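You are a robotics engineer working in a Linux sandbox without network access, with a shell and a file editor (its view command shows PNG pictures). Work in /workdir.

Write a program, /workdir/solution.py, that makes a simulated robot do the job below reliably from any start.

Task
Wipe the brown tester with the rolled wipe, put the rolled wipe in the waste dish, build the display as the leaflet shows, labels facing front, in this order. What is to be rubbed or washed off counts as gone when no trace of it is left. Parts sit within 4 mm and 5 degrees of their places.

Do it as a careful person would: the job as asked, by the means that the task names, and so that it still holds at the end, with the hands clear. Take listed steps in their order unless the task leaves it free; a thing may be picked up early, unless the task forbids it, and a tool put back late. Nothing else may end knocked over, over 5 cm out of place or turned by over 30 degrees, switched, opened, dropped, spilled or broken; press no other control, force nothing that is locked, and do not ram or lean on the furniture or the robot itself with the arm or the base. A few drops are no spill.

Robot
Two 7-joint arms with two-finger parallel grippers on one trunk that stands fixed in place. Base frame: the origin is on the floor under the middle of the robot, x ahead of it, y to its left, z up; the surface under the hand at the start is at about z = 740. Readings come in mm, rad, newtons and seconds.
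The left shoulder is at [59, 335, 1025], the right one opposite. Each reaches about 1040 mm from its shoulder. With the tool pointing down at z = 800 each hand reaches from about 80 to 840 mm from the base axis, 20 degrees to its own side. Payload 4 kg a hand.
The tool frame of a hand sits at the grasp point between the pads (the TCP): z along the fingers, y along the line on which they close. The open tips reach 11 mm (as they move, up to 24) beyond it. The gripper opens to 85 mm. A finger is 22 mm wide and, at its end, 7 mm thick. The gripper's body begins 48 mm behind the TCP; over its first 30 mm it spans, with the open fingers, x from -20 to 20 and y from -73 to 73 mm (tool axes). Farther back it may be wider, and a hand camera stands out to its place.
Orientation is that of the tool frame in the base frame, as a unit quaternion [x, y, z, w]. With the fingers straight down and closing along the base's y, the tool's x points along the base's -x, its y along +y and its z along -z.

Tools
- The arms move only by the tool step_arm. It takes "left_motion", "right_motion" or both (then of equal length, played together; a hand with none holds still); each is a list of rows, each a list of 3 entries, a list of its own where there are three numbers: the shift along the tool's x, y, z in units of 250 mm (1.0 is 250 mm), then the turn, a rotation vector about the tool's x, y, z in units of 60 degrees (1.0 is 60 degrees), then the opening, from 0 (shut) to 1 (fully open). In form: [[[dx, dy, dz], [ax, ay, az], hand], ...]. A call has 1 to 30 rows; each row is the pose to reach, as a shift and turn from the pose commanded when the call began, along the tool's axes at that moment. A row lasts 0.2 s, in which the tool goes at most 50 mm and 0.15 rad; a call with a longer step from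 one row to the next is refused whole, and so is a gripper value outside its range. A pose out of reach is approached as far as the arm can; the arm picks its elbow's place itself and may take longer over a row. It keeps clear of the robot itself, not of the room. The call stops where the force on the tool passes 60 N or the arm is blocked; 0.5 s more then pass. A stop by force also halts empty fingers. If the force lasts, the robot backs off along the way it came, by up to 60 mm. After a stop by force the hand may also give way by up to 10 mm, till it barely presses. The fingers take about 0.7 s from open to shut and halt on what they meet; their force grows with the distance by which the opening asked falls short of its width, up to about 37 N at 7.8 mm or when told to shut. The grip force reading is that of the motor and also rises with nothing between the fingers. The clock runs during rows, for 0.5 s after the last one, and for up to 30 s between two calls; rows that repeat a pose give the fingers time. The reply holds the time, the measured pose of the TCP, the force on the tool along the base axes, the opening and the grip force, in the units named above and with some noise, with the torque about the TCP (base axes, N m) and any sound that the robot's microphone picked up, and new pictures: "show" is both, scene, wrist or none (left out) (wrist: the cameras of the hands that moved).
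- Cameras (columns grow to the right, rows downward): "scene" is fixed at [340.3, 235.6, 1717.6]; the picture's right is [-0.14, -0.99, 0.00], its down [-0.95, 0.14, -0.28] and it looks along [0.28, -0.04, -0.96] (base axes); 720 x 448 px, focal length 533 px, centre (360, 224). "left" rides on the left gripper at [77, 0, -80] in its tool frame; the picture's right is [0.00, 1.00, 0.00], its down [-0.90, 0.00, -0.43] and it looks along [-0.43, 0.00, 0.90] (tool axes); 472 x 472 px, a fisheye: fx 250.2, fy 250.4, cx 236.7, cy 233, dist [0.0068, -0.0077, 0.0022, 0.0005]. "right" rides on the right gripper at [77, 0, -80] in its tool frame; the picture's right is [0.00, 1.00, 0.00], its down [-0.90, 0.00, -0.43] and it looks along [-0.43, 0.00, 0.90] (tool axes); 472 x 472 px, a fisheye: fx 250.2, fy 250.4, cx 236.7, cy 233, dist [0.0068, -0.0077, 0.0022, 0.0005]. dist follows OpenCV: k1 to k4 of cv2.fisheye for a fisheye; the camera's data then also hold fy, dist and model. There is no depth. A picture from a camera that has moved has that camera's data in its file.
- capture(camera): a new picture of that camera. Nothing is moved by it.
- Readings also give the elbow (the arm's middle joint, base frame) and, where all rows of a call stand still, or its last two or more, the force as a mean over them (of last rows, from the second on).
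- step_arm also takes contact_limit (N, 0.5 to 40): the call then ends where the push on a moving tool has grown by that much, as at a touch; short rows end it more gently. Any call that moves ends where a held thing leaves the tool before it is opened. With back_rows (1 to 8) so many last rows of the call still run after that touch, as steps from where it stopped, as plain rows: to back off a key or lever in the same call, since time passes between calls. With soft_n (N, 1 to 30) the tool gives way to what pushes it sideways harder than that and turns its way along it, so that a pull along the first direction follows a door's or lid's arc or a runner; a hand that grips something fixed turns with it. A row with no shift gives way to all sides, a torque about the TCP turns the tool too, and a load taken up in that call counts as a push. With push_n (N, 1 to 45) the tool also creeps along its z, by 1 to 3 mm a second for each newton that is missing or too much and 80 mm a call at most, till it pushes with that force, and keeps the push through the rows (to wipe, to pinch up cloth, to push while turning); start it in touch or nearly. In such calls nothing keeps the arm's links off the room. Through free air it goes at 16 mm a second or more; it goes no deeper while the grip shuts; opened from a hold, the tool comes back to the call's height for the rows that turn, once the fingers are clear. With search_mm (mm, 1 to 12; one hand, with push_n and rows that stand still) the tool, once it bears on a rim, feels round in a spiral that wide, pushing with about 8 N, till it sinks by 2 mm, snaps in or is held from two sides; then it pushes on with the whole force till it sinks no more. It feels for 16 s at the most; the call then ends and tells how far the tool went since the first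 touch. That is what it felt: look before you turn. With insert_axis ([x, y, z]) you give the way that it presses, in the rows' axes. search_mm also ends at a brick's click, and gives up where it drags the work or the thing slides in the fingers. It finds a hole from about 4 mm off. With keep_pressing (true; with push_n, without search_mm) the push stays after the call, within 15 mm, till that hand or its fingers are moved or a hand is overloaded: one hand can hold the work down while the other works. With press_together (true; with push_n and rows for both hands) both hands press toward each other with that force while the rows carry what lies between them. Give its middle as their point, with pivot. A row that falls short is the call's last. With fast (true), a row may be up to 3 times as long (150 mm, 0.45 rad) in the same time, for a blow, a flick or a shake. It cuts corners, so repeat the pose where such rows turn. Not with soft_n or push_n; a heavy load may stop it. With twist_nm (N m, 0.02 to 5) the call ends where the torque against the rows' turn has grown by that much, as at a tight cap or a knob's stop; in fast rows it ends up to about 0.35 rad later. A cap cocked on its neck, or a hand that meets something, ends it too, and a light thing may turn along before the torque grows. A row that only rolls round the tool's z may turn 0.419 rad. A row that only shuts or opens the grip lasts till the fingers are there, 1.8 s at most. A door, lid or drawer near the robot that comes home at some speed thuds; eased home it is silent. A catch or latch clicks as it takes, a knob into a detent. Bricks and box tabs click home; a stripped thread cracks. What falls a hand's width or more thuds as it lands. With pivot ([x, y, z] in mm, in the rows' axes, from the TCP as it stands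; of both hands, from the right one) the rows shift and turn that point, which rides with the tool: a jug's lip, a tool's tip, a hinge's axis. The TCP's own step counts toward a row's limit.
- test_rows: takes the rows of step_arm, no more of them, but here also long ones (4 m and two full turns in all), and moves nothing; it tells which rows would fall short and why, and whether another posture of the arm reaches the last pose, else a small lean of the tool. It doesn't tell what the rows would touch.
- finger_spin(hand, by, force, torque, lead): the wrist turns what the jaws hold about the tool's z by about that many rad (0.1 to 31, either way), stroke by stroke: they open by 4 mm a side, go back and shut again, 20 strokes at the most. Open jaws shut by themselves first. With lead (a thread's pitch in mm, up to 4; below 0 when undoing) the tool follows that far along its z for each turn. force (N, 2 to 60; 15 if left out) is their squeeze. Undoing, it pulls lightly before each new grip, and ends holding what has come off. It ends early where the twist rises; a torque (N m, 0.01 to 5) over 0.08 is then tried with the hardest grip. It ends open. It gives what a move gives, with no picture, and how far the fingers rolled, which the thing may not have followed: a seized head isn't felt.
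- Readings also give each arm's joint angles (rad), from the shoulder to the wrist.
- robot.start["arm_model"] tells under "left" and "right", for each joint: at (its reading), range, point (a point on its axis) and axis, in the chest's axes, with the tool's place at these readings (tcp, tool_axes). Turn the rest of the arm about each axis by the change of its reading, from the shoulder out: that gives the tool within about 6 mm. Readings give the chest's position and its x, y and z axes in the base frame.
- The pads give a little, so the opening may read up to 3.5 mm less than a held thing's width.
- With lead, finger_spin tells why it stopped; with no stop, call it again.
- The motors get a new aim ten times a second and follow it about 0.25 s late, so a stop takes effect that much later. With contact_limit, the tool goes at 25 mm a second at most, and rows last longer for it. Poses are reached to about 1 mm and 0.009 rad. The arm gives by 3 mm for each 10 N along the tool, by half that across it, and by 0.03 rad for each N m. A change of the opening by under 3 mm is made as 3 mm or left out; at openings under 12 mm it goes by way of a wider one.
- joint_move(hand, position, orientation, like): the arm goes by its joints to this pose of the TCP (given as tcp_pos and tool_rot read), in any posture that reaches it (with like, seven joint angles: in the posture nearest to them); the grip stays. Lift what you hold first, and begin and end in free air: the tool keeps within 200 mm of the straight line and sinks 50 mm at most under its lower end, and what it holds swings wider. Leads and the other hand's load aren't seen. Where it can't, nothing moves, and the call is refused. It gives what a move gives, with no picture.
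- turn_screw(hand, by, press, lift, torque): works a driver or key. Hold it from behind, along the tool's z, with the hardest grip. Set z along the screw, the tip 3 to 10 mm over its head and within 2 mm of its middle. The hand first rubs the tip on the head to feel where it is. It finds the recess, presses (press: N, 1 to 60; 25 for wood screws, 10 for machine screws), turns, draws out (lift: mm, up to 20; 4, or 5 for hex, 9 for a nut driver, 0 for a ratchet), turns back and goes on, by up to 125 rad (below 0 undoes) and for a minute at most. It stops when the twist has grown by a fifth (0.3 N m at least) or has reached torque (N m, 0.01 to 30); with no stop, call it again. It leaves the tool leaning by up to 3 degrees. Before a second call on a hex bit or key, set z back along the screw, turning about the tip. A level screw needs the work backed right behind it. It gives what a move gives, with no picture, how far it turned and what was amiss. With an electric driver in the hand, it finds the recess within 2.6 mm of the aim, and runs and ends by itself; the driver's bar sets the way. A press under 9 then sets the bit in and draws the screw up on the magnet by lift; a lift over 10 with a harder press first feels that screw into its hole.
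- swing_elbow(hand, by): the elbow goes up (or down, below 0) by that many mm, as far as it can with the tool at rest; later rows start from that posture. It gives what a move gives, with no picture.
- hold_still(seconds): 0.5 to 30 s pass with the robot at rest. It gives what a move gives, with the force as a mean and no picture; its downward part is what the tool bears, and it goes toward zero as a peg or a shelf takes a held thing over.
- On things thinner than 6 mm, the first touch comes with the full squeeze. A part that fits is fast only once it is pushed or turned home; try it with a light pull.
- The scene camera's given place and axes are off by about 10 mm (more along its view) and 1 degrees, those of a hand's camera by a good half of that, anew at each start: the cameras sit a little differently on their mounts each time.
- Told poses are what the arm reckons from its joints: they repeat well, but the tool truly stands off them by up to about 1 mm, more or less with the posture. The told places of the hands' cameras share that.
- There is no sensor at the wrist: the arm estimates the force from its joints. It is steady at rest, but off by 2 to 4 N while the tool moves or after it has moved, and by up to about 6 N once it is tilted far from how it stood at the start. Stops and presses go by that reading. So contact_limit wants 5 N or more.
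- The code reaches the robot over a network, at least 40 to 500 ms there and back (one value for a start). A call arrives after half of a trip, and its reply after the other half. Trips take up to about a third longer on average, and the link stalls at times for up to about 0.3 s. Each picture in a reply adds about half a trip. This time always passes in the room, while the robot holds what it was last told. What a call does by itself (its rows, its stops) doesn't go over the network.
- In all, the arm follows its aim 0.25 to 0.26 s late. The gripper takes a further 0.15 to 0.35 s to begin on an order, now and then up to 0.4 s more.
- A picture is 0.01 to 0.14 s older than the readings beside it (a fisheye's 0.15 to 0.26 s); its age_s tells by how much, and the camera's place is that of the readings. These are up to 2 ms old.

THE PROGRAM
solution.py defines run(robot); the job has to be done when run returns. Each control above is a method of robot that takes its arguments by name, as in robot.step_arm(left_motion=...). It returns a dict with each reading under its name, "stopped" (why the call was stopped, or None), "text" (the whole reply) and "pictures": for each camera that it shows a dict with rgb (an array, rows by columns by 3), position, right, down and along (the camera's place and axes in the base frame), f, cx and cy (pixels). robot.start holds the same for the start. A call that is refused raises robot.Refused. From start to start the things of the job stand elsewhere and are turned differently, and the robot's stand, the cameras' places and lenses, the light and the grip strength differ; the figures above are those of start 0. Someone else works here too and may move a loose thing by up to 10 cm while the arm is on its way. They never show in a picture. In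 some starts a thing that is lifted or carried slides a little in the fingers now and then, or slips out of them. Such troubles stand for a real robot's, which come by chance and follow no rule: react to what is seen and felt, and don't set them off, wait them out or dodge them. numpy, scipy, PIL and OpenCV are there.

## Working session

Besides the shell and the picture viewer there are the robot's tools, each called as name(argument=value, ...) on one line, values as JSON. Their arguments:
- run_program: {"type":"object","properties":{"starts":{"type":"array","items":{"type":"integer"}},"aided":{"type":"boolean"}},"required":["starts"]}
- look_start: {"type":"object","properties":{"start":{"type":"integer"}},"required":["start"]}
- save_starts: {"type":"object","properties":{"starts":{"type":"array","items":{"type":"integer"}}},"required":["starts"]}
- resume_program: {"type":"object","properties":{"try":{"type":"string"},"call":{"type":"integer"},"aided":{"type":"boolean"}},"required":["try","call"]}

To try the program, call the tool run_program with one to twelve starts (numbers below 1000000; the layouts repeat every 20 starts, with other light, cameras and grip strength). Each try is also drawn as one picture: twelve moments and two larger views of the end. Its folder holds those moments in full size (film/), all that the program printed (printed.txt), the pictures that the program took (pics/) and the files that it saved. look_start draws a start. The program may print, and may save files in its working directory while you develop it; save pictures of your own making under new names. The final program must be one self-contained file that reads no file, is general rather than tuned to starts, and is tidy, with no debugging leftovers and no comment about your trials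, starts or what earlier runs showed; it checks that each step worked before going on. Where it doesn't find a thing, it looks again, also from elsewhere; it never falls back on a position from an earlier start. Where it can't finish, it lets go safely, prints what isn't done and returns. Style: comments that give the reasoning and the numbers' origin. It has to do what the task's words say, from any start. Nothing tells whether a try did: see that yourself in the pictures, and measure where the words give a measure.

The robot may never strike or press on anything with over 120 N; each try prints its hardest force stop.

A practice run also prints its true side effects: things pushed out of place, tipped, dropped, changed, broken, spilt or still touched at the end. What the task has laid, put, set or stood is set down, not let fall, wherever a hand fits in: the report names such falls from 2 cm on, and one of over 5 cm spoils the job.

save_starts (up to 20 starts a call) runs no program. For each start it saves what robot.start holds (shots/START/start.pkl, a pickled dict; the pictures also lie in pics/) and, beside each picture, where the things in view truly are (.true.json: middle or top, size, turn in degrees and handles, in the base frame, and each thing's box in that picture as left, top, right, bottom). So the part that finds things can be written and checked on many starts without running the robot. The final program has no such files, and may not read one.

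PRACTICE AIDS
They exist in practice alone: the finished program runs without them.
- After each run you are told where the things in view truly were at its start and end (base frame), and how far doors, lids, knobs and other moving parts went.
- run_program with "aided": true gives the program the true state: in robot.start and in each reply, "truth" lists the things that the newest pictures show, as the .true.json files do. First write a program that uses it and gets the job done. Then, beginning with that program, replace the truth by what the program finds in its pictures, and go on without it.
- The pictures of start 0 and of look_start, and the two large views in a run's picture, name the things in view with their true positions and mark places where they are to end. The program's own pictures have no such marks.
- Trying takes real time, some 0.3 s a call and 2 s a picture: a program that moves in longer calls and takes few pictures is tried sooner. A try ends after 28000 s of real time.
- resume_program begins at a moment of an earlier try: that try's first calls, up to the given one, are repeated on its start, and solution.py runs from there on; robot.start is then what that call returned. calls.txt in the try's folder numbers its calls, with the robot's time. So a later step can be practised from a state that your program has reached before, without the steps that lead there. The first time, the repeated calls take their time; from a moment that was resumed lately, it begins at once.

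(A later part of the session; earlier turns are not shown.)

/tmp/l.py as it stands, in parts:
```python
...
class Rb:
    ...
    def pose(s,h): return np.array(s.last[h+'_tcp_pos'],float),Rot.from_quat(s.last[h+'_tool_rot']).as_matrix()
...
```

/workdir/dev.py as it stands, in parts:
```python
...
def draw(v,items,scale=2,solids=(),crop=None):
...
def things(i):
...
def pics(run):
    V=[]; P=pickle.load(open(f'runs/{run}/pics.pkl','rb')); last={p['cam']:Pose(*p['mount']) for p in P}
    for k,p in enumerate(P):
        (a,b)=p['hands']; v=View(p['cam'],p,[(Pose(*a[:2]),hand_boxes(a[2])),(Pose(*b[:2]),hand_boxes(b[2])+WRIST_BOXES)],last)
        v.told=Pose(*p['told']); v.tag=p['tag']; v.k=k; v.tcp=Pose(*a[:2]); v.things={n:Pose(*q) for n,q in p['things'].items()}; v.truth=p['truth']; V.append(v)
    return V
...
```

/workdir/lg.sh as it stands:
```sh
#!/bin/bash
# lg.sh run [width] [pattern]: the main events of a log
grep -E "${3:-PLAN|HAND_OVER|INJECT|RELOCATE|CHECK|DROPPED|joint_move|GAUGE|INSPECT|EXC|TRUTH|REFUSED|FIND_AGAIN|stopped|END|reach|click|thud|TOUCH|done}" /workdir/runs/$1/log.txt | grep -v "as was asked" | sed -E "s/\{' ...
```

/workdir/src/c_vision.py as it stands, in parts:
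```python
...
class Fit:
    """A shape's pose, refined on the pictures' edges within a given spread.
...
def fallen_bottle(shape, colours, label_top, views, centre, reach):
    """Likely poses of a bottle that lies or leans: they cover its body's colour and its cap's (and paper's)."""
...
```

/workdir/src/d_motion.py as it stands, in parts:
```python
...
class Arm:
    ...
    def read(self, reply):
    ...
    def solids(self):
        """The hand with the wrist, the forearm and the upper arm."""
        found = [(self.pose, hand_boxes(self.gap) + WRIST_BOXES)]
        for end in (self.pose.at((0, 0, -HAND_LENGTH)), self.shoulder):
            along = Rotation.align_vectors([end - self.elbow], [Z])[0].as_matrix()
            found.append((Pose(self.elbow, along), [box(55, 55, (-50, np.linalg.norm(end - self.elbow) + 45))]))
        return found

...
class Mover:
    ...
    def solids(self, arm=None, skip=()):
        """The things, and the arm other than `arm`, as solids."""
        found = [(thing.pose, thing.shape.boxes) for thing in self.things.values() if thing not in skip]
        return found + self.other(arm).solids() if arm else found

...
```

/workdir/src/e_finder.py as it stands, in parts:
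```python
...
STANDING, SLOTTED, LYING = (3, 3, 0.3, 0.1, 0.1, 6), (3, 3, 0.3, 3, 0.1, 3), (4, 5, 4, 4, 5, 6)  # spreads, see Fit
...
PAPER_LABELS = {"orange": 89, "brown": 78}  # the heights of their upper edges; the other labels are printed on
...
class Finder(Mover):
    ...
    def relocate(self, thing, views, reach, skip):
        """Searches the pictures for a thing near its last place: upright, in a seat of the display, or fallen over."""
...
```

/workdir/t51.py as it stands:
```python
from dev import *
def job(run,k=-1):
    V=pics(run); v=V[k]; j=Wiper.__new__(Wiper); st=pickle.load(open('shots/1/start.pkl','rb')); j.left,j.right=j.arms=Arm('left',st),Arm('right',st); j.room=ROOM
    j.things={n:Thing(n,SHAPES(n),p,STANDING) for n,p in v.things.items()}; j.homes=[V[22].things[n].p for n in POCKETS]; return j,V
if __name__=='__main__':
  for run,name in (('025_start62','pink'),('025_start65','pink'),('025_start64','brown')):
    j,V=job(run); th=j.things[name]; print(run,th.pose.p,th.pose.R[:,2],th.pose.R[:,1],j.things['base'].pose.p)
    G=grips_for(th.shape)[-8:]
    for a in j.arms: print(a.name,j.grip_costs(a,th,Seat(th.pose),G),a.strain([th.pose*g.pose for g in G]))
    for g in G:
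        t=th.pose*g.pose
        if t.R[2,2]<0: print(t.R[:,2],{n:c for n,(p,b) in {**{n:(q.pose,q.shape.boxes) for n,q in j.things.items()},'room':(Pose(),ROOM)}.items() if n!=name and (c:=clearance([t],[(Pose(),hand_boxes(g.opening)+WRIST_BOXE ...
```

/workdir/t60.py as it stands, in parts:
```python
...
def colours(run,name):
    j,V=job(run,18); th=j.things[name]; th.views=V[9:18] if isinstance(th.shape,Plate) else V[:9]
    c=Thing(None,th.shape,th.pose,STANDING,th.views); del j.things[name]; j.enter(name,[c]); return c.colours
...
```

run_program(starts=[81,82,83,84,85,86,87,88], aided=true)

```text
start 81: the program ran to its end; ended at 1791 s after 559 calls; force stops 0; side effects: none; picture: runs/033_start81/film.png
truly, at the start (base frame, mm): rolled wipe middle [506.0, -200.0, 757.0], its own corners [[500.0, -148.0, 764.0], [498.0, -168.0, 761.0], [514.0, -170.0, 750.0], [514.0, -145.0, 752.0]], 11% lying open; brown tester middle [549.0, -64.0, 801.0], turned -93.0 degrees; display dish top [531.0, 456.0, 752.0], turned -83.0 degrees; side cheek middle [669.0, 549.0, 810.0], turned -83.0 degrees; side cheek middle [633.0, 454.0, 810.0], turned -83.0 degrees; header card middle [721.0, 510.0, 805.0], turned -83.0 degrees; front rail middle [581.0, 492.0, 764.0], turned -83.0 degrees; pink tester middle [700.0, -219.0, 816.0], turned -95.0 degrees; teal tester middle [697.0, -40.0, 816.0], turned 93.0 degrees; orange tester middle [674.0, -136.0, 816.0], turned -81.0 degrees; grey tester middle [600.0, -221.0, 801.0], turned -76.0 degrees; grey tester's flip lid middle [599.0, -221.0, 858.0], turned to -0.0 degrees (shut 0.0, open 150.0); brown tester's flip lid middle [549.0, -64.0, 858.0], turned to -0.0 degrees (shut 0.0, open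 150.0); orange tester's flip lid middle [673.0, -136.0, 887.0], turned to -0.0 degrees (shut 0.0, open 150.0); pink tester's flip lid middle [699.0, -219.0, 887.0], turned to -0.0 degrees (shut 0.0, open 150.0); teal tester's flip lid middle [697.0, -40.0, 887.0], turned to -0.0 degrees (shut 0.0, open 150.0)
truly, at the end (base frame, mm): rolled wipe middle [506.0, -200.0, 757.0], its own corners [[500.0, -148.0, 764.0], [497.0, -168.0, 761.0], [514.0, -170.0, 750.0], [514.0, -145.0, 752.0]], 11% lying open; brown tester middle [125.0, 170.0, 64.0], turned -109.0 degrees; display dish top [529.0, 455.0, 752.0], turned -82.0 degrees; side cheek middle [625.0, 62.0, 811.0], turned 0.0 degrees; side cheek middle [626.0, 278.0, 811.0], turned 0.0 degrees; header card middle [677.0, 170.0, 896.0], turned -90.0 degrees; front rail middle [574.0, 171.0, 782.0], turned -90.0 degrees; pink tester middle [650.0, 234.0, 847.0], turned -92.0 degrees; teal tester middle [649.0, 170.0, 847.0], turned -91.0 degrees; orange tester middle [649.0, 105.0, 847.0], turned -91.0 degrees; grey tester middle [600.0, -221.0, 801.0], turned -76.0 degrees; waste dish middle [529.0, 455.0, 762.0], turned -82.0 degrees; parts board middle [616.0, 497.0, 751.0], turned -83.0 degrees; pink tester's flip lid middle [649.0, 234.0, 918.0], turned to -0.0 degrees (shut 0.0, open 150.0); grey tester's flip lid middle [599.0, -221.0, 858.0], turned to -0.0 degrees (shut 0.0, open 150.0); teal tester's flip lid middle [649.0, 170.0, 918.0], turned to -0.0 degrees (shut 0.0, open 150.0)
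truly, parts that move: grey tester's flip lid turns from 0 (shut) to 150 (open) degrees: -0 at the start, -0 to -0 on the way, -0 at the end; brown tester's flip lid turns from 0 (shut) to 150 (open) degrees: -0 at the start, -0 to -0 on the way, -0 at the end; orange tester's flip lid turns from 0 (shut) to 150 (open) degrees: -0 at the start, -0 to -0 on the way, -0 at the end; pink tester's flip lid turns from 0 (shut) to 150 (open) degrees: -0 at the start, -0 to -0 on the way, -0 at the end; teal tester's flip lid turns from 0 (shut) to 150 (open) degrees: -0 at the start, -0 to -0 on the way, -0 at the end
Stopped: the brown can't be found. Not done: set the brown in the display; set the grey in the display; check the display.

start 82: the program ran to its end; ended at 809 s after 238 calls; force stops 0; side effects: none; picture: runs/033_start82/film.png
truly, at the start (base frame, mm): rolled wipe middle [565.0, -316.0, 757.0], its own corners [[562.0, -263.0, 764.0], [558.0, -284.0, 762.0], [574.0, -286.0, 750.0], [575.0, -261.0, 752.0]], 11% lying open; brown tester middle [613.0, -182.0, 801.0], turned -95.0 degrees; display dish top [564.0, 314.0, 752.0], turned -75.0 degrees; side cheek middle [689.0, 424.0, 810.0], turned -75.0 degrees; side cheek middle [665.0, 325.0, 810.0], turned -75.0 degrees; header card middle [745.0, 392.0, 805.0], turned -75.0 degrees; front rail middle [608.0, 356.0, 764.0], turned -75.0 degrees; pink tester middle [765.0, -357.0, 816.0], turned -154.0 degrees; teal tester middle [753.0, -173.0, 816.0], turned -76.0 degrees; orange tester middle [735.0, -258.0, 816.0], turned -83.0 degrees; grey tester middle [657.0, -340.0, 801.0], turned -78.0 degrees; brown tester's flip lid middle [612.0, -181.0, 858.0], turned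 to -0.0 degrees (shut 0.0, open 150.0); grey tester's flip lid middle [657.0, -340.0, 858.0], turned to -0.0 degrees (shut 0.0, open 150.0); orange tester's flip lid middle [734.0, -258.0, 887.0], turned to -0.0 degrees (shut 0.0, open 150.0); teal tester's flip lid middle [752.0, -173.0, 887.0], turned to -0.0 degrees (shut 0.0, open 150.0); pink tester's flip lid middle [764.0, -356.0, 887.0], turned to -0.0 degrees (shut 0.0, open 150.0)
truly, at the end (base frame, mm): rolled wipe middle [565.0, -316.0, 757.0], its own corners [[562.0, -263.0, 764.0], [558.0, -284.0, 762.0], [574.0, -286.0, 750.0], [575.0, -261.0, 752.0]], 11% lying open; brown tester middle [613.0, -182.0, 801.0], turned -95.0 degrees; display dish top [563.0, 313.0, 752.0], turned -75.0 degrees; side cheek middle [626.0, -88.0, 812.0], turned 0.0 degrees; side cheek middle [625.0, 128.0, 812.0], turned 0.0 degrees; header card middle [674.0, 366.0, 771.0], turned -85.0 degrees; front rail middle [608.0, 356.0, 764.0], turned -75.0 degrees; pink tester middle [765.0, -357.0, 816.0], turned -154.0 degrees; teal tester middle [753.0, -173.0, 816.0], turned -76.0 degrees; orange tester middle [735.0, -258.0, 816.0], turned -83.0 degrees; grey tester middle [657.0, -340.0, 801.0], turned -78.0 degrees; grey tester's flip lid middle [657.0, -340.0, 858.0], turned to -0.0 degrees (shut 0.0, open 150.0); waste dish middle [563.0, 313.0, 762.0], turned -75.0 degrees; parts board middle [643.0, 365.0, 751.0], turned -75.0 degrees; pink tester's flip lid middle [764.0, -356.0, 887.0], turned to -0.0 degrees (shut 0.0, open 150.0); orange tester's flip lid middle [734.0, -258.0, 887.0], turned to -0.0 degrees (shut 0.0, open 150.0)
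truly, parts that move: brown tester's flip lid turns from 0 (shut) to 150 (open) degrees: -0 at the start, -0 to -0 on the way, -0 at the end; grey tester's flip lid turns from 0 (shut) to 150 (open) degrees: -0 at the start, -0 to -0 on the way, -0 at the end; orange tester's flip lid turns from 0 (shut) to 150 (open) degrees: -0 at the start, -0 to -0 on the way, -0 at the end; teal tester's flip lid turns from 0 (shut) to 150 (open) degrees: -0 at the start, -0 to -0 on the way, -0 at the end; pink tester's flip lid turns from 0 (shut) to 150 (open) degrees: -0 at the start, -0 to -0 on the way, -0 at the end
Stopped: the header can't be gripped. Not done: set the header in the display; set the rail in the display; set the pink in the display; set the teal in the display; set the orange in the display; set the brown in the display; set the grey in the display; check the display.

start 83: the program ran to its end; ended at 822 s after 261 calls; force stops 0; side effects: none; picture: runs/033_start83/film.png
truly, at the start (base frame, mm): rolled wipe middle [527.0, -314.0, 757.0], its own corners [[525.0, -262.0, 764.0], [521.0, -282.0, 762.0], [536.0, -285.0, 749.0], [538.0, -260.0, 752.0]], 12% lying open; brown tester middle [575.0, -180.0, 801.0], turned -96.0 degrees; display dish top [540.0, 311.0, 752.0], turned -91.0 degrees; side cheek middle [690.0, 384.0, 810.0], turned -91.0 degrees; side cheek middle [641.0, 294.0, 810.0], turned -91.0 degrees; header card middle [735.0, 338.0, 805.0], turned -91.0 degrees; front rail middle [594.0, 340.0, 764.0], turned -91.0 degrees; pink tester middle [719.0, -342.0, 816.0], turned -98.0 degrees; teal tester middle [715.0, -172.0, 816.0], turned -77.0 degrees; orange tester middle [697.0, -258.0, 816.0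], turned -84.0 degrees; grey tester middle [619.0, -339.0, 801.0], turned -79.0 degrees; brown tester's flip lid middle [575.0, -180.0, 858.0], turned to -0.0 degrees (shut 0.0, open 150.0); grey tester's flip lid middle [619.0, -339.0, 858.0], turned to -0.0 degrees (shut 0.0, open 150.0); orange tester's flip lid middle [696.0, -258.0, 887.0], turned to -0.0 degrees (shut 0.0, open 150.0); teal tester's flip lid middle [715.0, -172.0, 887.0], turned to -0.0 degrees (shut 0.0, open 150.0); pink tester's flip lid middle [718.0, -342.0, 887.0], turned to -0.0 degrees (shut 0.0, open 150.0)
truly, at the end (base frame, mm): rolled wipe middle [527.0, -314.0, 757.0], its own corners [[525.0, -262.0, 764.0], [521.0, -282.0, 762.0], [536.0, -285.0, 749.0], [538.0, -260.0, 752.0]], 12% lying open; brown tester middle [575.0, -180.0, 801.0], turned -96.0 degrees; display dish top [540.0, 311.0, 752.0], turned -91.0 degrees; side cheek middle [707.0, -86.0, 827.0], turned -2.0 degrees; side cheek middle [670.0, 120.0, 824.0], turned 25.0 degrees; header card middle [786.0, 30.0, 794.0], turned -79.0 degrees; front rail middle [595.0, 340.0, 764.0], turned -91.0 degrees; pink tester middle [719.0, -342.0, 816.0], turned -98.0 degrees; teal tester middle [715.0, -172.0, 816.0], turned -77.0 degrees; orange tester middle [697.0, -258.0, 816.0], turned -84.0 degrees; grey tester middle [619.0, -339.0, 801.0], turned -79.0 degrees; grey tester's flip lid middle [619.0, -339.0, 858.0], turned to -0.0 degrees (shut 0.0, open 150.0); waste dish middle [540.0, 311.0, 762.0], turned -91.0 degrees; pink tester's flip lid middle [718.0, -342.0, 887.0], turned to -0.0 degrees (shut 0.0, open 150.0); parts board middle [631.0, 340.0, 751.0], turned -91.0 degrees; orange tester's flip lid middle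 [696.0, -258.0, 887.0], turned to -0.0 degrees (shut 0.0, open 150.0)
truly, parts that move: brown tester's flip lid turns from 0 (shut) to 150 (open) degrees: -0 at the start, -0 to -0 on the way, -0 at the end; grey tester's flip lid turns from 0 (shut) to 150 (open) degrees: -0 at the start, -0 to -0 on the way, -0 at the end; orange tester's flip lid turns from 0 (shut) to 150 (open) degrees: -0 at the start, -0 to -0 on the way, -0 at the end; teal tester's flip lid turns from 0 (shut) to 150 (open) degrees: -0 at the start, -0 to -0 on the way, -0 at the end; pink tester's flip lid turns from 0 (shut) to 150 (open) degrees: -0 at the start, -0 to -0 on the way, -0 at the end
Stopped: the header is not where it was. Not done: set the header in the display; set the rail in the display; set the pink in the display; set the teal in the display; set the orange in the display; set the brown in the display; set the grey in the display; check the display.

start 84: the program ran to its end; ended at 1386 s after 503 calls; force stops 0; side effects: display brown on the floor; picture: runs/033_start84/film.png
truly, at the start (base frame, mm): rolled wipe middle [550.0, -322.0, 757.0], its own corners [[550.0, -270.0, 764.0], [545.0, -290.0, 762.0], [560.0, -293.0, 749.0], [562.0, -268.0, 752.0]], 11% lying open; brown tester middle [603.0, -208.0, 801.0], turned -50.0 degrees; display dish top [557.0, 302.0, 752.0], turned -88.0 degrees; side cheek middle [703.0, 381.0, 810.0], turned -88.0 degrees; side cheek middle [658.0, 290.0, 810.0], turned -88.0 degrees; header card middle [751.0, 337.0, 805.0], turned -88.0 degrees; front rail middle [610.0, 333.0, 764.0], turned -88.0 degrees; pink tester middle [741.0, -356.0, 816.0], turned -99.0 degrees; teal tester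 middle [743.0, -186.0, 816.0], turned -78.0 degrees; orange tester middle [722.0, -271.0, 816.0], turned -85.0 degrees; grey tester middle [641.0, -350.0, 801.0], turned -80.0 degrees; brown tester's flip lid middle [603.0, -208.0, 858.0], turned to -0.0 degrees (shut 0.0, open 150.0); grey tester's flip lid middle [641.0, -350.0, 858.0], turned to -0.0 degrees (shut 0.0, open 150.0); orange tester's flip lid middle [721.0, -271.0, 887.0], turned to -0.0 degrees (shut 0.0, open 150.0); teal tester's flip lid middle [742.0, -186.0, 887.0], turned to -0.0 degrees (shut 0.0, open 150.0); pink tester's flip lid middle [740.0, -356.0, 887.0], turned to -0.0 degrees (shut 0.0, open 150.0)
truly, at the end (base frame, mm): rolled wipe middle [548.0, -311.0, 757.0], its own corners [[551.0, -258.0, 763.0], [545.0, -278.0, 759.0], [565.0, -284.0, 751.0], [570.0, -259.0, 755.0]], 12% lying open; brown tester middle [346.0, -158.0, 17.0], turned 15.0 degrees; display dish top [556.0, 302.0, 752.0], turned -88.0 degrees; side cheek middle [626.0, -88.0, 811.0], turned 0.0 degrees; side cheek middle [626.0, 128.0, 811.0], turned 0.0 degrees; header card middle [678.0, 20.0, 896.0], turned -90.0 degrees; front rail middle [574.0, 20.0, 782.0], turned -90.0 degrees; pink tester middle [649.0, 84.0, 847.0], turned -90.0 degrees; teal tester middle [649.0, 20.0, 847.0], turned -90.0 degrees; orange tester middle [648.0, -43.0, 847.0], turned -90.0 degrees; grey tester middle [641.0, -350.0, 801.0], turned -80.0 degrees; grey tester's flip lid middle [641.0, -350.0, 858.0], turned to -0.0 degrees (shut 0.0, open 150.0); waste dish middle [556.0, 302.0, 762.0], turned -88.0 degrees; parts board middle [646.0, 334.0, 751.0], turned -89.0 degrees; parts board middle [647.0, -270.0, 744.0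], turned -90.0 degrees
truly, parts that move: brown tester's flip lid turns from 0 (shut) to 150 (open) degrees: -0 at the start, -0 to -0 on the way, -0 at the end; grey tester's flip lid turns from 0 (shut) to 150 (open) degrees: -0 at the start, -0 to -0 on the way, -0 at the end; orange tester's flip lid turns from 0 (shut) to 150 (open) degrees: -0 at the start, -0 to -0 on the way, -0 at the end; teal tester's flip lid turns from 0 (shut) to 150 (open) degrees: -0 at the start, -0 to -0 on the way, -0 at the end; pink tester's flip lid turns from 0 (shut) to 150 (open) degrees: -0 at the start, -0 to -0 on the way, -0 at the end
Stopped: the brown can't be found. Not done: set the brown in the display; set the grey in the display; check the display.

start 85: the program ran to its end; ended at 259 s after 105 calls; force stops 0; side effects: none; picture: runs/033_start85/film.png
truly, at the start (base frame, mm): rolled wipe middle [561.0, -118.0, 757.0], its own corners [[565.0, -66.0, 764.0], [558.0, -85.0, 762.0], [573.0, -89.0, 749.0], [577.0, -65.0, 752.0]], 11% lying open; brown tester middle [624.0, 10.0, 801.0], turned -102.0 degrees; display dish top [530.0, 478.0, 752.0], turned -91.0 degrees; side cheek middle [680.0, 551.0, 810.0], turned -91.0 degrees; side cheek middle [631.0, 462.0, 810.0], turned -91.0 degrees; header card middle [725.0, 505.0, 805.0], turned -91.0 degrees; front rail middle [584.0, 507.0, 764.0], turned -91.0 degrees; pink tester middle [748.0, -168.0, 816.0], turned -104.0 degrees; teal tester middle [764.0, 1.0, 816.0], turned -83.0 degrees; orange tester middle [723.0, -91.0, 816.0], turned -167.0 degrees; grey tester middle [649.0, -153.0, 801.0], turned -85.0 degrees; brown tester's flip lid middle [624.0, 10.0,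 858.0], turned to -0.0 degrees (shut 0.0, open 150.0); grey tester's flip lid middle [648.0, -154.0, 858.0], turned to -0.0 degrees (shut 0.0, open 150.0); orange tester's flip lid middle [723.0, -91.0, 887.0], turned to -0.0 degrees (shut 0.0, open 150.0); pink tester's flip lid middle [747.0, -168.0, 887.0], turned to -0.0 degrees (shut 0.0, open 150.0); teal tester's flip lid middle [763.0, 1.0, 887.0], turned to -0.0 degrees (shut 0.0, open 150.0)
truly, at the end (base frame, mm): rolled wipe middle [561.0, -118.0, 757.0], its own corners [[565.0, -66.0, 764.0], [558.0, -85.0, 762.0], [573.0, -89.0, 749.0], [577.0, -65.0, 752.0]], 11% lying open; brown tester middle [624.0, 10.0, 801.0], turned -102.0 degrees; display dish top [531.0, 478.0, 752.0], turned -91.0 degrees; side cheek middle [625.0, 112.0, 812.0], turned 0.0 degrees; side cheek middle [624.0, 334.0, 811.0], turned 0.0 degrees; header card middle [755.0, 279.0, 753.0], turned -97.0 degrees; front rail middle [585.0, 507.0, 764.0], turned -91.0 degrees; pink tester middle [748.0, -168.0, 816.0], turned -104.0 degrees; teal tester middle [764.0, 1.0, 816.0], turned -83.0 degrees; orange tester middle [723.0, -91.0, 816.0], turned -167.0 degrees; grey tester middle [649.0, -153.0, 801.0], turned -85.0 degrees; waste dish middle [531.0, 478.0, 762.0], turned -91.0 degrees; parts board middle [622.0, 507.0, 751.0], turned -91.0 degrees; display base middle [625.0, 220.0, 763.0], turned -90.0 degrees; grey tester's flip lid middle [648.0, -154.0, 858.0], turned to -0.0 degrees (shut 0.0, open 150.0)
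truly, parts that move: brown tester's flip lid turns from 0 (shut) to 150 (open) degrees: -0 at the start, -0 to -0 on the way, -0 at the end; grey tester's flip lid turns from 0 (shut) to 150 (open) degrees: -0 at the start, -0 to -0 on the way, -0 at the end; orange tester's flip lid turns from 0 (shut) to 150 (open) degrees: -0 at the start, -0 to -0 on the way, -0 at the end; pink tester's flip lid turns from 0 (shut) to 150 (open) degrees: -0 at the start, -0 to -0 on the way, -0 at the end; teal tester's flip lid turns from 0 (shut) to 150 (open) degrees: -0 at the start, -0 to -0 on the way, -0 at the end
Stopped: the header can't be gripped. Not done: set the header in the display; set the rail in the display; set the pink in the display; set the teal in the display; set the orange in the display; set the brown in the display; set the grey in the display; check the display.

start 86: the program ran to its end; ended at 861 s after 355 calls; force stops 0; side effects: none; picture: runs/033_start86/film.png
truly, at the start (base frame, mm): rolled wipe middle [524.0, -355.0, 757.0], its own corners [[518.0, -303.0, 764.0], [516.0, -323.0, 762.0], [531.0, -325.0, 749.0], [531.0, -300.0, 752.0]], 11% lying open; brown tester middle [575.0, -202.0, 801.0], turned 71.0 degrees; display dish top [549.0, 306.0, 752.0], turned -103.0 degrees; side cheek middle [711.0, 345.0, 810.0], turned -103.0 degrees; side cheek middle [644.0, 268.0, 810.0], turned -103.0 degrees; header card middle [746.0, 291.0, 805.0], turned -103.0 degrees; front rail middle [608.0, 323.0, 764.0], turned -103.0 degrees; pink tester middle [718.0, -368.0, 816.0], turned -93.0 degrees; teal tester middle [701.0, -199.0, 816.0], turned -72.0 degrees; orange tester middle [678.0, -281.0, 816.0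], turned -8.0 degrees; grey tester middle [618.0, -373.0, 801.0], turned -74.0 degrees; brown tester's flip lid middle [575.0, -203.0, 858.0], turned to -0.0 degrees (shut 0.0, open 150.0); display base middle [625.0, 20.0, 763.0], turned -90.0 degrees; orange tester's flip lid middle [678.0, -281.0, 887.0], turned to -0.0 degrees (shut 0.0, open 150.0); grey tester's flip lid middle [618.0, -373.0, 858.0], turned to -0.0 degrees (shut 0.0, open 150.0); teal tester's flip lid middle [700.0, -199.0, 887.0], turned to -0.0 degrees (shut 0.0, open 150.0)
truly, at the end (base frame, mm): rolled wipe middle [524.0, -355.0, 757.0], its own corners [[518.0, -303.0, 764.0], [516.0, -323.0, 762.0], [531.0, -325.0, 749.0], [531.0, -300.0, 752.0]], 11% lying open; brown tester middle [575.0, -202.0, 801.0], turned 71.0 degrees; display dish top [547.0, 306.0, 752.0], turned -103.0 degrees; side cheek middle [626.0, -83.0, 811.0], turned 0.0 degrees; side cheek middle [626.0, 133.0, 811.0], turned 0.0 degrees; header card middle [678.0, 28.0, 897.0], turned -90.0 degrees; front rail middle [574.0, 40.0, 785.0], turned -90.0 degrees; pink tester middle [649.0, 84.0, 847.0], turned -91.0 degrees; teal tester middle [650.0, 20.0, 847.0], turned -90.0 degrees; orange tester middle [606.0, 49.0, 783.0], turned 45.0 degrees; grey tester middle [618.0, -373.0, 801.0], turned -74.0 degrees; grey tester's flip lid middle [618.0, -373.0, 858.0], turned to -0.0 degrees (shut 0.0, open 150.0); waste dish middle [547.0, 306.0, 762.0], turned -103.0 degrees; brown tester's flip lid middle [575.0, -203.0, 858.0], turned to -0.0 degrees (shut 0.0, open 150.0); parts board middle [615.0, -293.0, 744.0], turned -84.0 degrees; parts board middle [644.0, 314.0, 751.0], turned -103.0 degrees
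truly, parts that move: brown tester's flip lid turns from 0 (shut) to 150 (open) degrees: -0 at the start, -0 to -0 on the way, -0 at the end; orange tester's flip lid turns from 0 (shut) to 150 (open) degrees: -0 at the start, -0 to -0 on the way, -0 at the end; grey tester's flip lid turns from 0 (shut) to 150 (open) degrees: -0 at the start, -0 to -0 on the way, -0 at the end; teal tester's flip lid turns from 0 (shut) to 150 (open) degrees: -0 at the start, -0 to -0 on the way, -0 at the end; pink tester's flip lid turns from 0 (shut) to 150 (open) degrees: -0 at the start, -0 to -0 on the way, -0 at the end
Stopped: the orange can't be gripped. Not done: set the orange in the display; set the brown in the display; set the grey in the display; check the display.

start 87: the program ran to its end; ended at 398 s after 144 calls; force stops 0; side effects: display teal on the floor; picture: runs/033_start87/film.png
truly, at the start (base frame, mm): rolled wipe middle [509.0, -334.0, 757.0], its own corners [[503.0, -282.0, 764.0], [501.0, -302.0, 762.0], [515.0, -304.0, 749.0], [516.0, -279.0, 752.0]], 11% lying open; brown tester middle [549.0, -198.0, 801.0], turned -92.0 degrees; display dish top [511.0, 313.0, 752.0], turned -95.0 degrees; side cheek middle [666.0, 374.0, 810.0], turned -95.0 degrees; side cheek middle [610.0, 289.0, 810.0], turned -95.0 degrees; header card middle [708.0, 325.0, 805.0], turned -95.0 degrees; front rail middle [568.0, 338.0, 764.0], turned -95.0 degrees; pink tester middle [702.0, -351.0, 816.0], turned -94.0 degrees; teal tester middle [685.0, -200.0, 816.0], turned 102.0 degrees; orange tester middle [667.0, -283.0, 816.0], turned -22.0 degrees; grey tester middle [602.0, -354.0, 801.0], turned -75.0 degrees; brown tester's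 flip lid middle [549.0, -198.0, 858.0], turned to -0.0 degrees (shut 0.0, open 150.0); orange tester's flip lid middle [667.0, -283.0, 887.0], turned to -0.0 degrees (shut 0.0, open 150.0); grey tester's flip lid middle [601.0, -354.0, 858.0], turned to -0.0 degrees (shut 0.0, open 150.0); teal tester's flip lid middle [685.0, -200.0, 887.0], turned to -0.0 degrees (shut 0.0, open 150.0); pink tester's flip lid middle [701.0, -351.0, 887.0], turned to -0.0 degrees (shut 0.0, open 150.0)
truly, at the end (base frame, mm): rolled wipe middle [509.0, -334.0, 757.0], its own corners [[504.0, -282.0, 764.0], [501.0, -302.0, 762.0], [515.0, -304.0, 749.0], [516.0, -279.0, 752.0]], 11% lying open; brown tester middle [513.0, -49.0, 793.0], turned 0.0 degrees; display dish top [511.0, 313.0, 752.0], turned -95.0 degrees; side cheek middle [654.0, -225.0, 751.0], turned 8.0 degrees; side cheek middle [610.0, 289.0, 810.0], turned -95.0 degrees; header card middle [708.0, 325.0, 805.0], turned -95.0 degrees; front rail middle [567.0, 338.0, 764.0], turned -95.0 degrees; pink tester middle [702.0, -351.0, 816.0], turned -94.0 degrees; teal tester middle [218.0, -159.0, 47.0], turned -119.0 degrees; orange tester middle [510.0, 18.0, 808.0], turned 0.0 degrees; grey tester middle [602.0, -354.0, 801.0], turned -75.0 degrees; grey tester's flip lid middle [601.0, -354.0, 858.0], turned to -0.0 degrees (shut 0.0, open 150.0); pink tester's flip lid middle [701.0, -351.0, 887.0], turned to -0.0 degrees (shut 0.0, open 150.0); waste dish middle [511.0, 313.0, 762.0], turned -95.0 degrees; parts board middle [603.0, 335.0, 751.0], turned -95.0 degrees; parts board middle [600.0, -274.0, 744.0], turned -85.0 degrees
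truly, parts that move: brown tester's flip lid turns from 0 (shut) to 150 (open) degrees: -0 at the start, -0 to -0 on the way, -0 at the end; orange tester's flip lid turns from 0 (shut) to 150 (open) degrees: -0 at the start, -0 to -0 on the way, -0 at the end; grey tester's flip lid turns from 0 (shut) to 150 (open) degrees: -0 at the start, -0 to -0 on the way, -0 at the end; teal tester's flip lid turns from 0 (shut) to 150 (open) degrees: -0 at the start, -0 to -0 on the way, -0 at the end; pink tester's flip lid turns from 0 (shut) to 150 (open) degrees: -0 at the start, -0 to -0 on the way, -0 at the end
Stopped: the pink can't be gripped. Not done: set the first cheek in the display; set the second cheek in the display; set the header in the display; set the rail in the display; set the pink in the display; set the teal in the display; set the orange in the display; set the brown in the display; set the grey in the display; check the display.

start 88: the program ran to its end; ended at 735 s after 287 calls; force stops 0; side effects: none; picture: runs/033_start88/film.png
truly, at the start (base frame, mm): rolled wipe middle [532.0, -332.0, 757.0], its own corners [[525.0, -280.0, 764.0], [523.0, -301.0, 762.0], [538.0, -302.0, 750.0], [538.0, -277.0, 752.0]], 11% lying open; brown tester middle [559.0, -195.0, 801.0], turned -114.0 degrees; display dish top [532.0, 290.0, 752.0], turned -86.0 degrees; side cheek middle [675.0, 376.0, 810.0], turned -86.0 degrees; side cheek middle [634.0, 283.0, 810.0], turned -86.0 degrees; header card middle [724.0, 335.0, 805.0], turned -86.0 degrees; front rail middle [584.0, 324.0, 764.0], turned -86.0 degrees; pink tester middle [735.0, -344.0, 816.0], turned 18.0 degrees; teal tester middle [724.0, -171.0, 816.0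], turned 46.0 degrees; orange tester middle [697.0, -260.0, 816.0], turned -78.0 degrees; grey tester middle [626.0, -349.0, 801.0], turned -73.0 degrees; brown tester's flip lid middle [559.0, -195.0, 858.0], turned to -0.0 degrees (shut 0.0, open 150.0); grey tester's flip lid middle [626.0, -349.0, 858.0], turned to -0.0 degrees (shut 0.0, open 150.0); orange tester's flip lid middle [696.0, -260.0, 887.0], turned to -0.0 degrees (shut 0.0, open 150.0); waste dish middle [532.0, 290.0, 762.0], turned -86.0 degrees; display base middle [625.0, 20.0, 763.0], turned -90.0 degrees
truly, at the end (base frame, mm): rolled wipe middle [532.0, -332.0, 757.0], its own corners [[525.0, -280.0, 764.0], [523.0, -301.0, 762.0], [538.0, -302.0, 750.0], [538.0, -277.0, 752.0]], 11% lying open; brown tester middle [595.0, 1.0, 786.0], turned 16.0 degrees; display dish top [530.0, 290.0, 752.0], turned -85.0 degrees; side cheek middle [625.0, -88.0, 811.0], turned 0.0 degrees; side cheek middle [625.0, 129.0, 811.0], turned 0.0 degrees; header card middle [677.0, 20.0, 896.0], turned -90.0 degrees; front rail middle [573.0, 20.0, 782.0], turned -90.0 degrees; pink tester middle [647.0, 84.0, 847.0], turned -88.0 degrees; teal tester middle [647.0, 20.0, 847.0], turned -90.0 degrees; orange tester middle [648.0, -44.0, 847.0], turned -89.0 degrees; grey tester middle [626.0, -349.0, 801.0], turned -73.0 degrees; grey tester's flip lid middle [626.0, -349.0, 858.0], turned to -0.0 degrees (shut 0.0, open 150.0); waste dish middle [530.0, 290.0, 762.0], turned -85.0 degrees; parts board middle [619.0, 327.0, 751.0], turned -86.0 degrees; parts board middle [622.0, -269.0, 744.0], turned -83.0 degrees
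truly, parts that move: brown tester's flip lid turns from 0 (shut) to 150 (open) degrees: -0 at the start, -0 to -0 on the way, -0 at the end; grey tester's flip lid turns from 0 (shut) to 150 (open) degrees: -0 at the start, -0 to -0 on the way, -0 at the end; orange tester's flip lid turns from 0 (shut) to 150 (open) degrees: -0 at the start, -0 to -0 on the way, -0 at the end; teal tester's flip lid turns from 0 (shut) to 150 (open) degrees: -0 at the start, -0 to -0 on the way, -0 at the end; pink tester's flip lid turns from 0 (shut) to 150 (open) degrees: -0 at the start, -0 to -0 on the way, -0 at the end
Stopped: the brown can't be gripped. Not done: set the brown in the display; set the grey in the display; check the display.
```

```bash
cd /workdir; for s in 81 84 88 86; do echo "== $s"; ./lg.sh 033_start$s 125 "INJECT|DROPPED|FIND_AGAIN|EXC in (install|recover)|PLAN|HAND_OVER|DRAG|stopped" | sed -n '/INJECT/,$p' | sed -E 's/\[array.*//' | awk '!s[$0]++' | head -42; done
```

```text
== 81
#135 INJECT rail [545.5 352. 874. ]
#137 DROPPED rail carry/place/set_opening/play 
#137 EXC in install Dropped the rail is not where it was
#158 FIND_AGAIN rail(534.6 356.7 778.9 y-90.0 t70.2)
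#158 PLAN rail left tilt 90 width 32 -> hand-over [ 35. -21.2 16. ]
#166 EXC in install Moved the rail is not where it was
#185 FIND_AGAIN rail(531.6 355.9 775.3 y-93.6 t89.7)
#185 PLAN rail left tilt 90 width 32 -> hand-over [ 35. -21.2 16. ]
#211 HAND_OVER rail to right at [-22.5 0. 42.7]
#240 PLAN pink right tilt 36 width 29 -> (648.9 233.3 779.0 y-90.1 t0.0)
#264 PLAN teal right tilt 12 width 29 -> (510.0 169.3 740.0 y120.0 t0.0)
#284 PLAN teal left tilt 12 width 29 -> (648.8 169.3 779.0 y-90.1 t0.0)
#314 PLAN orange right tilt 12 width 29 -> (648.8 105.3 779.0 y-90.1 t0.0)
#345 PLAN brown left tilt 12 width 55 -> (600.9 214.4 754.0 y-90.1 t0.0)
#356 INJECT brown [560.1 123.2 933.7]
#358 DROPPED brown carry/place/set_opening/play 
#358 EXC in install Dropped the brown is not where it was
#405 EXC in recover Trouble the brown can't be found
#405 PLAN brown left tilt 12 width 55 -> (600.9 214.4 754.0 y-90.1 t0.0)
#411 EXC in install Moved the brown is not where it was
#457 EXC in recover Trouble the brown can't be found
#457 PLAN brown left tilt 24 width 55 -> (600.9 214.4 754.0 y-90.1 t0.0)
#462 EXC in install Moved the brown is not where it was
#506 EXC in recover Trouble the brown can't be found
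#506 PLAN brown left tilt 36 width 55 -> (600.9 214.4 754.0 y-90.1 t0.0)
#512 EXC in install Moved the brown is not where it was
#557 EXC in recover Trouble the brown can't be found
== 84
#123 INJECT rail [540. 331.5 874. ]
#125 DROPPED rail carry/place/set_opening/play 
#125 EXC in install Dropped the rail is not where it was
#133 FIND_AGAIN rail(545.0 330.2 772.9 y-85.5 t3.4)
#133 PLAN rail left tilt 0 width 4 -> (572.6 20.9 766.0 y-90.0 t0.0)
#163 PLAN pink right tilt 12 width 29 -> (648.7 84.9 779.0 y-90.0 t0.0)
#173 INJECT pink [ 591.9 -355.1 1025.7]
#175 DROPPED pink carry/place/set_opening/play 
#175 EXC in install Dropped the pink is not where it was
#183 FIND_AGAIN pink(582.9 -372.8 768.7 y141.3 t97.0)
#183 PLAN pink right tilt 45 width 50 -> (510.0 -49.1 740.0 y-150.0 t0.0)
#208 PLAN pink right tilt 12 width 29 -> (648.7 84.9 779.0 y-90.0 t0.0)
#234 PLAN teal right tilt 12 width 29 -> (648.6 20.9 779.0 y-90.0 t0.0)
#263 PLAN orange right tilt 12 width 29 -> (648.6 -43.1 779.0 y-90.0 t0.0)
#290 PLAN brown right tilt 24 width 55 -> (600.6 65.9 754.0 y-90.0 t0.0)
#301 DROPPED brown carry/place/travel/play 
#301 EXC in install Dropped the brown is not where it was
#347 EXC in recover Trouble the brown can't be found
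#347 PLAN brown left tilt 12 width 55 -> (600.6 65.9 754.0 y-90.0 t0.0)
#350 EXC in install Moved the brown is not where it was
#399 EXC in recover Trouble the brown can't be found
#399 PLAN brown left tilt 24 width 55 -> (600.6 65.9 754.0 y-90.0 t0.0)
#402 EXC in install Moved the brown is not where it was
#450 EXC in recover Trouble the brown can't be found
#450 PLAN brown left tilt 36 width 55 -> (600.6 65.9 754.0 y-90.0 t0.0)
#453 EXC in install Moved the brown is not where it was
#502 EXC in recover Trouble the brown can't be found
== 88
#52 INJECT first cheek [650.5 -87.9 893. ]
#75 PLAN second cheek left tilt 0 width 6 -> (625.0 128.1 749.3 y0.0 t0.0)
#94 PLAN header left tilt 12 width 4 -> (677.0 20.1 838.5 y-90.0 t0.0)
#120 PLAN rail left tilt 0 width 4 -> (573.0 20.1 766.0 y-90.0 t0.0)
#155 PLAN pink right tilt 12 width 29 -> (649.0 84.1 779.0 y-90.0 t0.0)
#182 PLAN teal right tilt 0 width 29 -> (649.0 20.1 779.0 y-90.0 t0.0)
#210 PLAN orange right tilt 12 width 29 -> (649.0 -43.9 779.0 y-90.0 t0.0)
#236 PLAN brown right tilt 12 width 55 -> (601.0 65.1 754.0 y-90.0 t0.0)
#245 INJECT brown [598.5 65.1 908.7]
#247 DROPPED brown carry/place/set_opening/play 
#247 EXC in install Dropped the brown is not where it was
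#285 FIND_AGAIN brown(594.5 69.9 793.7 y19.0 t96.6)
#285 EXC in install NoGrip the brown can't be gripped
#285 EXC in recover Trouble no hand gets at the brown
== 86
#128 INJECT rail [540. 136. 874.]
#130 DROPPED rail carry/place/set_opening/play 
#130 EXC in install Dropped the rail is not where it was
#138 FIND_AGAIN rail(535.9 146.7 782.6 y-96.4 t166.4)
#138 PLAN rail left tilt 150 width 4 -> hand-over [-54. 0. -2.4]
#155 EXC in install Trouble the rail is not seen well in the fingers
#176 EXC in install Moved the rail is not where it was
#197 HAND_OVER rail to right at [20.1 0. 42. ]
#215 PLAN rail left tilt 0 width 4 -> (571.8 18.8 766.0 y-90.1 t0.0)
#246 PLAN rail left tilt 0 width 4 -> (571.8 18.8 766.0 y-90.1 t0.0)
#279 PLAN pink right tilt 12 width 29 -> (647.9 82.7 779.0 y-90.1 t0.0)
#308 PLAN teal right tilt 12 width 29 -> (647.8 18.7 779.0 y-90.1 t0.0)
#334 PLAN orange right tilt 12 width 29 -> (647.7 -45.3 779.0 y-90.1 t0.0)
#344 INJECT orange [600.2 -45.2 945.7]
#346 DROPPED orange carry/place/set_opening/play 
#346 EXC in install Dropped the orange is not where it was
#354 FIND_AGAIN orange(603.9 -20.1 791.0 y47.0 t96.6)
#354 EXC in install NoGrip the orange can't be gripped
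#354 EXC in recover Trouble no hand gets at the orange
```

```bash
cd /workdir; for s in 87 83; do echo "== $s"; ./lg.sh 033_start$s 135 "INJECT|DROPPED|FIND_AGAIN|EXC in (install|recover)|PLAN|HAND_OVER|DRAG|stopped|TRUTH teal" | sed -n '/INJECT/,$p' | sed -E 's/\[array.*//' | awk '!s[$0]++' | head -24; done; grep DROPPED runs/033_start84/log.txt | cut -c1-170;  ./lg.sh 033_start86 150 "INSPECT|GAUGE rail|TRUTH front" | sed -n 4,40p
```

```text
== 87
#50 INJECT first cheek [648.7 -87.6 977.1]
#51 TRUTH teal tester [685.0, -200.0, 816.0] 102.0 -> [682.0, -208.0, 818.0] 102.0 tilt 7
#52 DROPPED first cheek carry/place/set_opening/play 
#52 EXC in install Dropped the first cheek is not where it was
#53 TRUTH teal tester [682.0, -208.0, 818.0] 102.0 -> [685.0, -200.0, 816.0] 101.0 tilt 0
#61 FIND_AGAIN first cheek(616.8 -115.7 754.7 y21.1 t43.1)
#61 EXC in install NoGrip the first cheek can't be gripped
#61 PLAN teal right tilt 0 width 19 -> (510.0 -49.5 740.0 y0.0 t0.0)
#70 TRUTH teal tester [684.0, -200.0, 816.0] 101.0 -> [685.0, -200.0, 860.0] 101.0 tilt 2
#70 EXC in recover NoWay the right arm has no free way to [510. -50. 913.]
#71 TRUTH teal tester [685.0, -200.0, 860.0] 101.0 -> [685.0, -199.0, 900.0] 101.0 tilt 2
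#72 TRUTH teal tester [685.0, -199.0, 900.0] 101.0 -> [694.0, -198.0, 1055.0] 101.0 tilt 9
#73 TRUTH teal tester [694.0, -198.0, 1055.0] 101.0 -> [522.0, -299.0, 1056.0] 124.0 tilt 3
#73 EXC in install NoGrip the first cheek can't be gripped
#73 PLAN brown left tilt 12 width 55 -> (510.0 -49.5 740.0 y0.0 t0.0)
#84 TRUTH teal tester [522.0, -299.0, 1055.0] 124.0 -> [504.0, -222.0, 866.0] -68.0 tilt 29
#85 TRUTH teal tester [504.0, -222.0, 866.0] -68.0 -> [503.0, -216.0, 852.0] -56.0 tilt 31
#92 TRUTH teal tester [503.0, -216.0, 852.0] -55.0 -> [449.0, -189.0, 854.0] -87.0 tilt 22
#100 FIND_AGAIN first cheek(620.1 -119.8 750.9 y7.6 t89.9)
#100 EXC in install NoGrip the first cheek can't be gripped
#100 PLAN orange left tilt 36 width 19 -> (510.0 20.5 740.0 y0.0 t0.0)
#111 TRUTH teal tester [449.0, -189.0, 854.0] -87.0 -> [444.0, -153.0, 868.0] -59.0 tilt 17
#119 TRUTH teal tester [444.0, -153.0, 868.0] -59.0 -> [443.0, -153.0, 837.0] -59.0 tilt 16
#127 FIND_AGAIN first cheek(620.3 -120.1 749.9 y7.6 t89.8)
== 83
#90 INJECT header [676.9 48.8 982.2]
#92 DROPPED header carry/place/set_opening/play 
#92 EXC in install Dropped the header is not where it was
#141 EXC in recover Trouble the header can't be found
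#141 PLAN header left tilt 12 width 4 -> (676.9 21.3 838.5 y-90.0 t0.0)
#145 EXC in install Moved the header is not where it was
#192 EXC in recover Trouble the header can't be found
#192 PLAN header left tilt 12 width 4 -> (676.9 21.3 838.5 y-90.0 t0.0)
#197 EXC in install Moved the header is not where it was
#243 EXC in recover Trouble the header can't be found
#243 PLAN header right tilt 24 width 4 -> (676.9 21.3 838.5 y-90.0 t0.0)
#246 EXC in install NoWay the right arm has no free way to [675. 16. 905.]
#248 PLAN header left tilt 12 width 4 -> (676.9 21.3 838.5 y-90.0 t0.0)
#259 EXC in install Moved the header is not where it was
 300.6 #125 DROPPED rail carry/place/set_opening/play [array([539.6, 307.4, 874. ]), array([ 447.6, -519.5, 1011.4])]
 415.7 #175 DROPPED pink carry/place/set_opening/play [array([ 450. ,  519.7, 1010.3]), array([ 585.2, -338.1, 1025.9])]
 726.6 #301 DROPPED brown carry/place/travel/play [array([ 452.4,  520.3, 1011. ]), array([ 564.1, -130.4,  932.4])]
#128 TRUTH front rail [609.0, 323.0, 764.0] -103.0 -> [607.0, 323.0, 809.0] -103.0 tilt 2
#129 TRUTH front rail [607.0, 323.0, 809.0] -103.0 -> [537.0, 149.0, 778.0] -96.0 tilt 11
#148 TRUTH front rail [536.0, 149.0, 778.0] -97.0 -> [536.0, 149.0, 823.0] -97.0 tilt 13
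#149 TRUTH front rail [536.0, 149.0, 823.0] -97.0 -> [515.0, 94.0, 954.0] -133.0 tilt 95
#150 TRUTH front rail [515.0, 94.0, 954.0] -133.0 -> [520.0, 89.0, 961.0] -93.0 tilt 97
#164 GAUGE rail pic 47 sup 0.27 slide [ 1.5 1.2 1.6 0. -7. -0.1]
#178 TRUTH front rail [520.0, 89.0, 961.0] -93.0 -> [520.0, 205.0, 950.0] -91.0 tilt 113
#183 GAUGE rail pic 51 sup 0.56 slide [31.5 1.2 17.2 0.1 -3.9 -0.1]
#198 TRUTH front rail [523.0, 204.0, 950.0] -89.0 -> [573.0, 38.0, 824.0] -90.0 tilt 180
#203 GAUGE rail pic 55 sup 0.55 slide [-1.6 -0.6 3.4 -0.1 0. -0. ]
#204 TRUTH front rail [573.0, 38.0, 825.0] -90.0 -> [574.0, 38.0, 806.0] -90.0 tilt 180
#205 TRUTH front rail [574.0, 38.0, 806.0] -90.0 -> [573.0, 38.0, 793.0] -90.0 tilt 180
#207 TRUTH front rail [573.0, 38.0, 793.0] -90.0 -> [574.0, 39.0, 785.0] -90.0 tilt 176
#210 GAUGE rail pic 57 sup 0.61 slide [-3.2 -0.4 3.7 -0.3 3.2 -0.1]
#215 INSPECT rail False off [-1.3 1.5 1.9 0.8 3.6 0.3]
#226 TRUTH front rail [574.0, 39.0, 785.0] -90.0 -> [573.0, 37.0, 830.0] -90.0 tilt 176
#227 TRUTH front rail [573.0, 37.0, 830.0] -90.0 -> [572.0, 39.0, 821.0] -90.0 tilt 180
#232 GAUGE rail pic 63 sup 0.64 slide [-0.6 -1. 0.2 -0.3 0.3 -0. ]
#233 TRUTH front rail [572.0, 39.0, 821.0] -90.0 -> [573.0, 39.0, 806.0] -90.0 tilt 180
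#234 TRUTH front rail [573.0, 39.0, 806.0] -90.0 -> [573.0, 39.0, 793.0] -90.0 tilt 180
#238 TRUTH front rail [573.0, 38.0, 793.0] -90.0 -> [573.0, 38.0, 785.0] -90.0 tilt 176
#241 GAUGE rail pic 65 sup 0.49 slide [-1.8 -1.2 0.4 -0.4 3.5 -0. ]
#246 INSPECT rail False off [-0.8 -0.2 -0.1 0.6 4.2 -0.3]
#256 TRUTH front rail [572.0, 38.0, 785.0] -90.0 -> [571.0, 35.0, 830.0] -90.0 tilt 176
#257 TRUTH front rail [571.0, 35.0, 830.0] -90.0 -> [572.0, 39.0, 824.0] -90.0 tilt 179
#262 GAUGE rail pic 71 sup 0.65 slide [-0.3 -1.3 2.8 -0.2 -0.7 -0. ]
#263 TRUTH front rail [572.0, 39.0, 824.0] -90.0 -> [573.0, 39.0, 806.0] -90.0 tilt 180
#264 TRUTH front rail [573.0, 39.0, 806.0] -90.0 -> [573.0, 39.0, 794.0] -90.0 tilt 180
#267 TRUTH front rail [573.0, 39.0, 793.0] -90.0 -> [574.0, 39.0, 785.0] -90.0 tilt 176
#270 GAUGE rail pic 73 sup 0.47 slide [-1.2 -1.1 2.4 -0.4 2.2 -0. ]
#275 INSPECT rail True off [-1.8 0.5 2.2 0.1 3.2 -0.4]
#303 INSPECT pink True off [-0.9 -1.3 -0. -0.6 0.3 -0.6]
#329 INSPECT teal True off [-0.2 1.4 -0.1 0.1 -0. -0.8]
#354 INSPECT pink True off [-0.9 -1.3 -0. -0.6 0.3 -0.6]
#354 INSPECT teal True off [-0.2 1.4 -0.1 0.1 -0. -0.8]
#354 INSPECT pink True off [-0.9 -1.3 -0. -0.6 0.3 -0.6]
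#354 INSPECT teal True off [-0.2 1.4 -0.1 0.1 -0. -0.8]
```

```bash
cd /workdir; cat > t64.py <<'E'
from t51 import *
ims=[]
for run,name in (('033_start88','brown'),('033_start86','orange')):
    V=pics(run); L=open(f'runs/{run}/log.txt').read(); j,_=job(run); th=j.things[name]
    import re
    ks=[v.k for v in V if 'look_around' in v.tag][-3:]
    m=re.findall(r'FIND_AGAIN %s\((.*?) y'%name,L)[-1]
    import t60
    th.colours=t60.colours(run,name); th.pose=V[ks[0]].things[name]; ok=j.relocate(th,[V[k] for k in ks],115,[th]); print(ok,th.pose.p,m)
    for r in (115,200):
        G=fallen_bottle(th.shape,th.colours,PAPER_LABELS.get(name,0),[V[k] for k in ks],V[ks[0]].things[name].p[:2],r); print(r,len(G),[round(Fit(th.shape,g,[V[k] for k in ks],LYING,j.solids(skip=[th])).support,2) for g in G[:6]])
    ims.append(np.hstack([draw(V[k],[(th.shape,th.pose)],scale=2,crop=200) for k in ks]))
    pickle.dump({n:(t.pose.p,t.pose.R) for n,t in j.things.items()},open(f'v/{run}.pkl','wb'))
cv2.imwrite('v/a.png',np.vstack(ims))
E
python3 t64.py
```

```text
False [600.84  65.46 748.  ] 594.5 69.9 793.7
115 6 [np.float64(0.38), np.float64(0.44), np.float64(0.4), np.float64(0.3), np.float64(0.4), np.float64(0.33)]
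200 6 [np.float64(0.33), np.float64(0.29), np.float64(0.29), np.float64(0.42), np.float64(0.36), np.float64(0.27)]
True [603.88 -20.08 790.92] 603.9 -20.1 791.0
115 6 [np.float64(0.79), np.float64(0.79), np.float64(0.8), np.float64(0.8), np.float64(0.8), np.float64(0.8)]
200 6 [np.float64(0.8), np.float64(0.79), np.float64(0.77), np.float64(0.66), np.float64(0.8), np.float64(0.8)]
```

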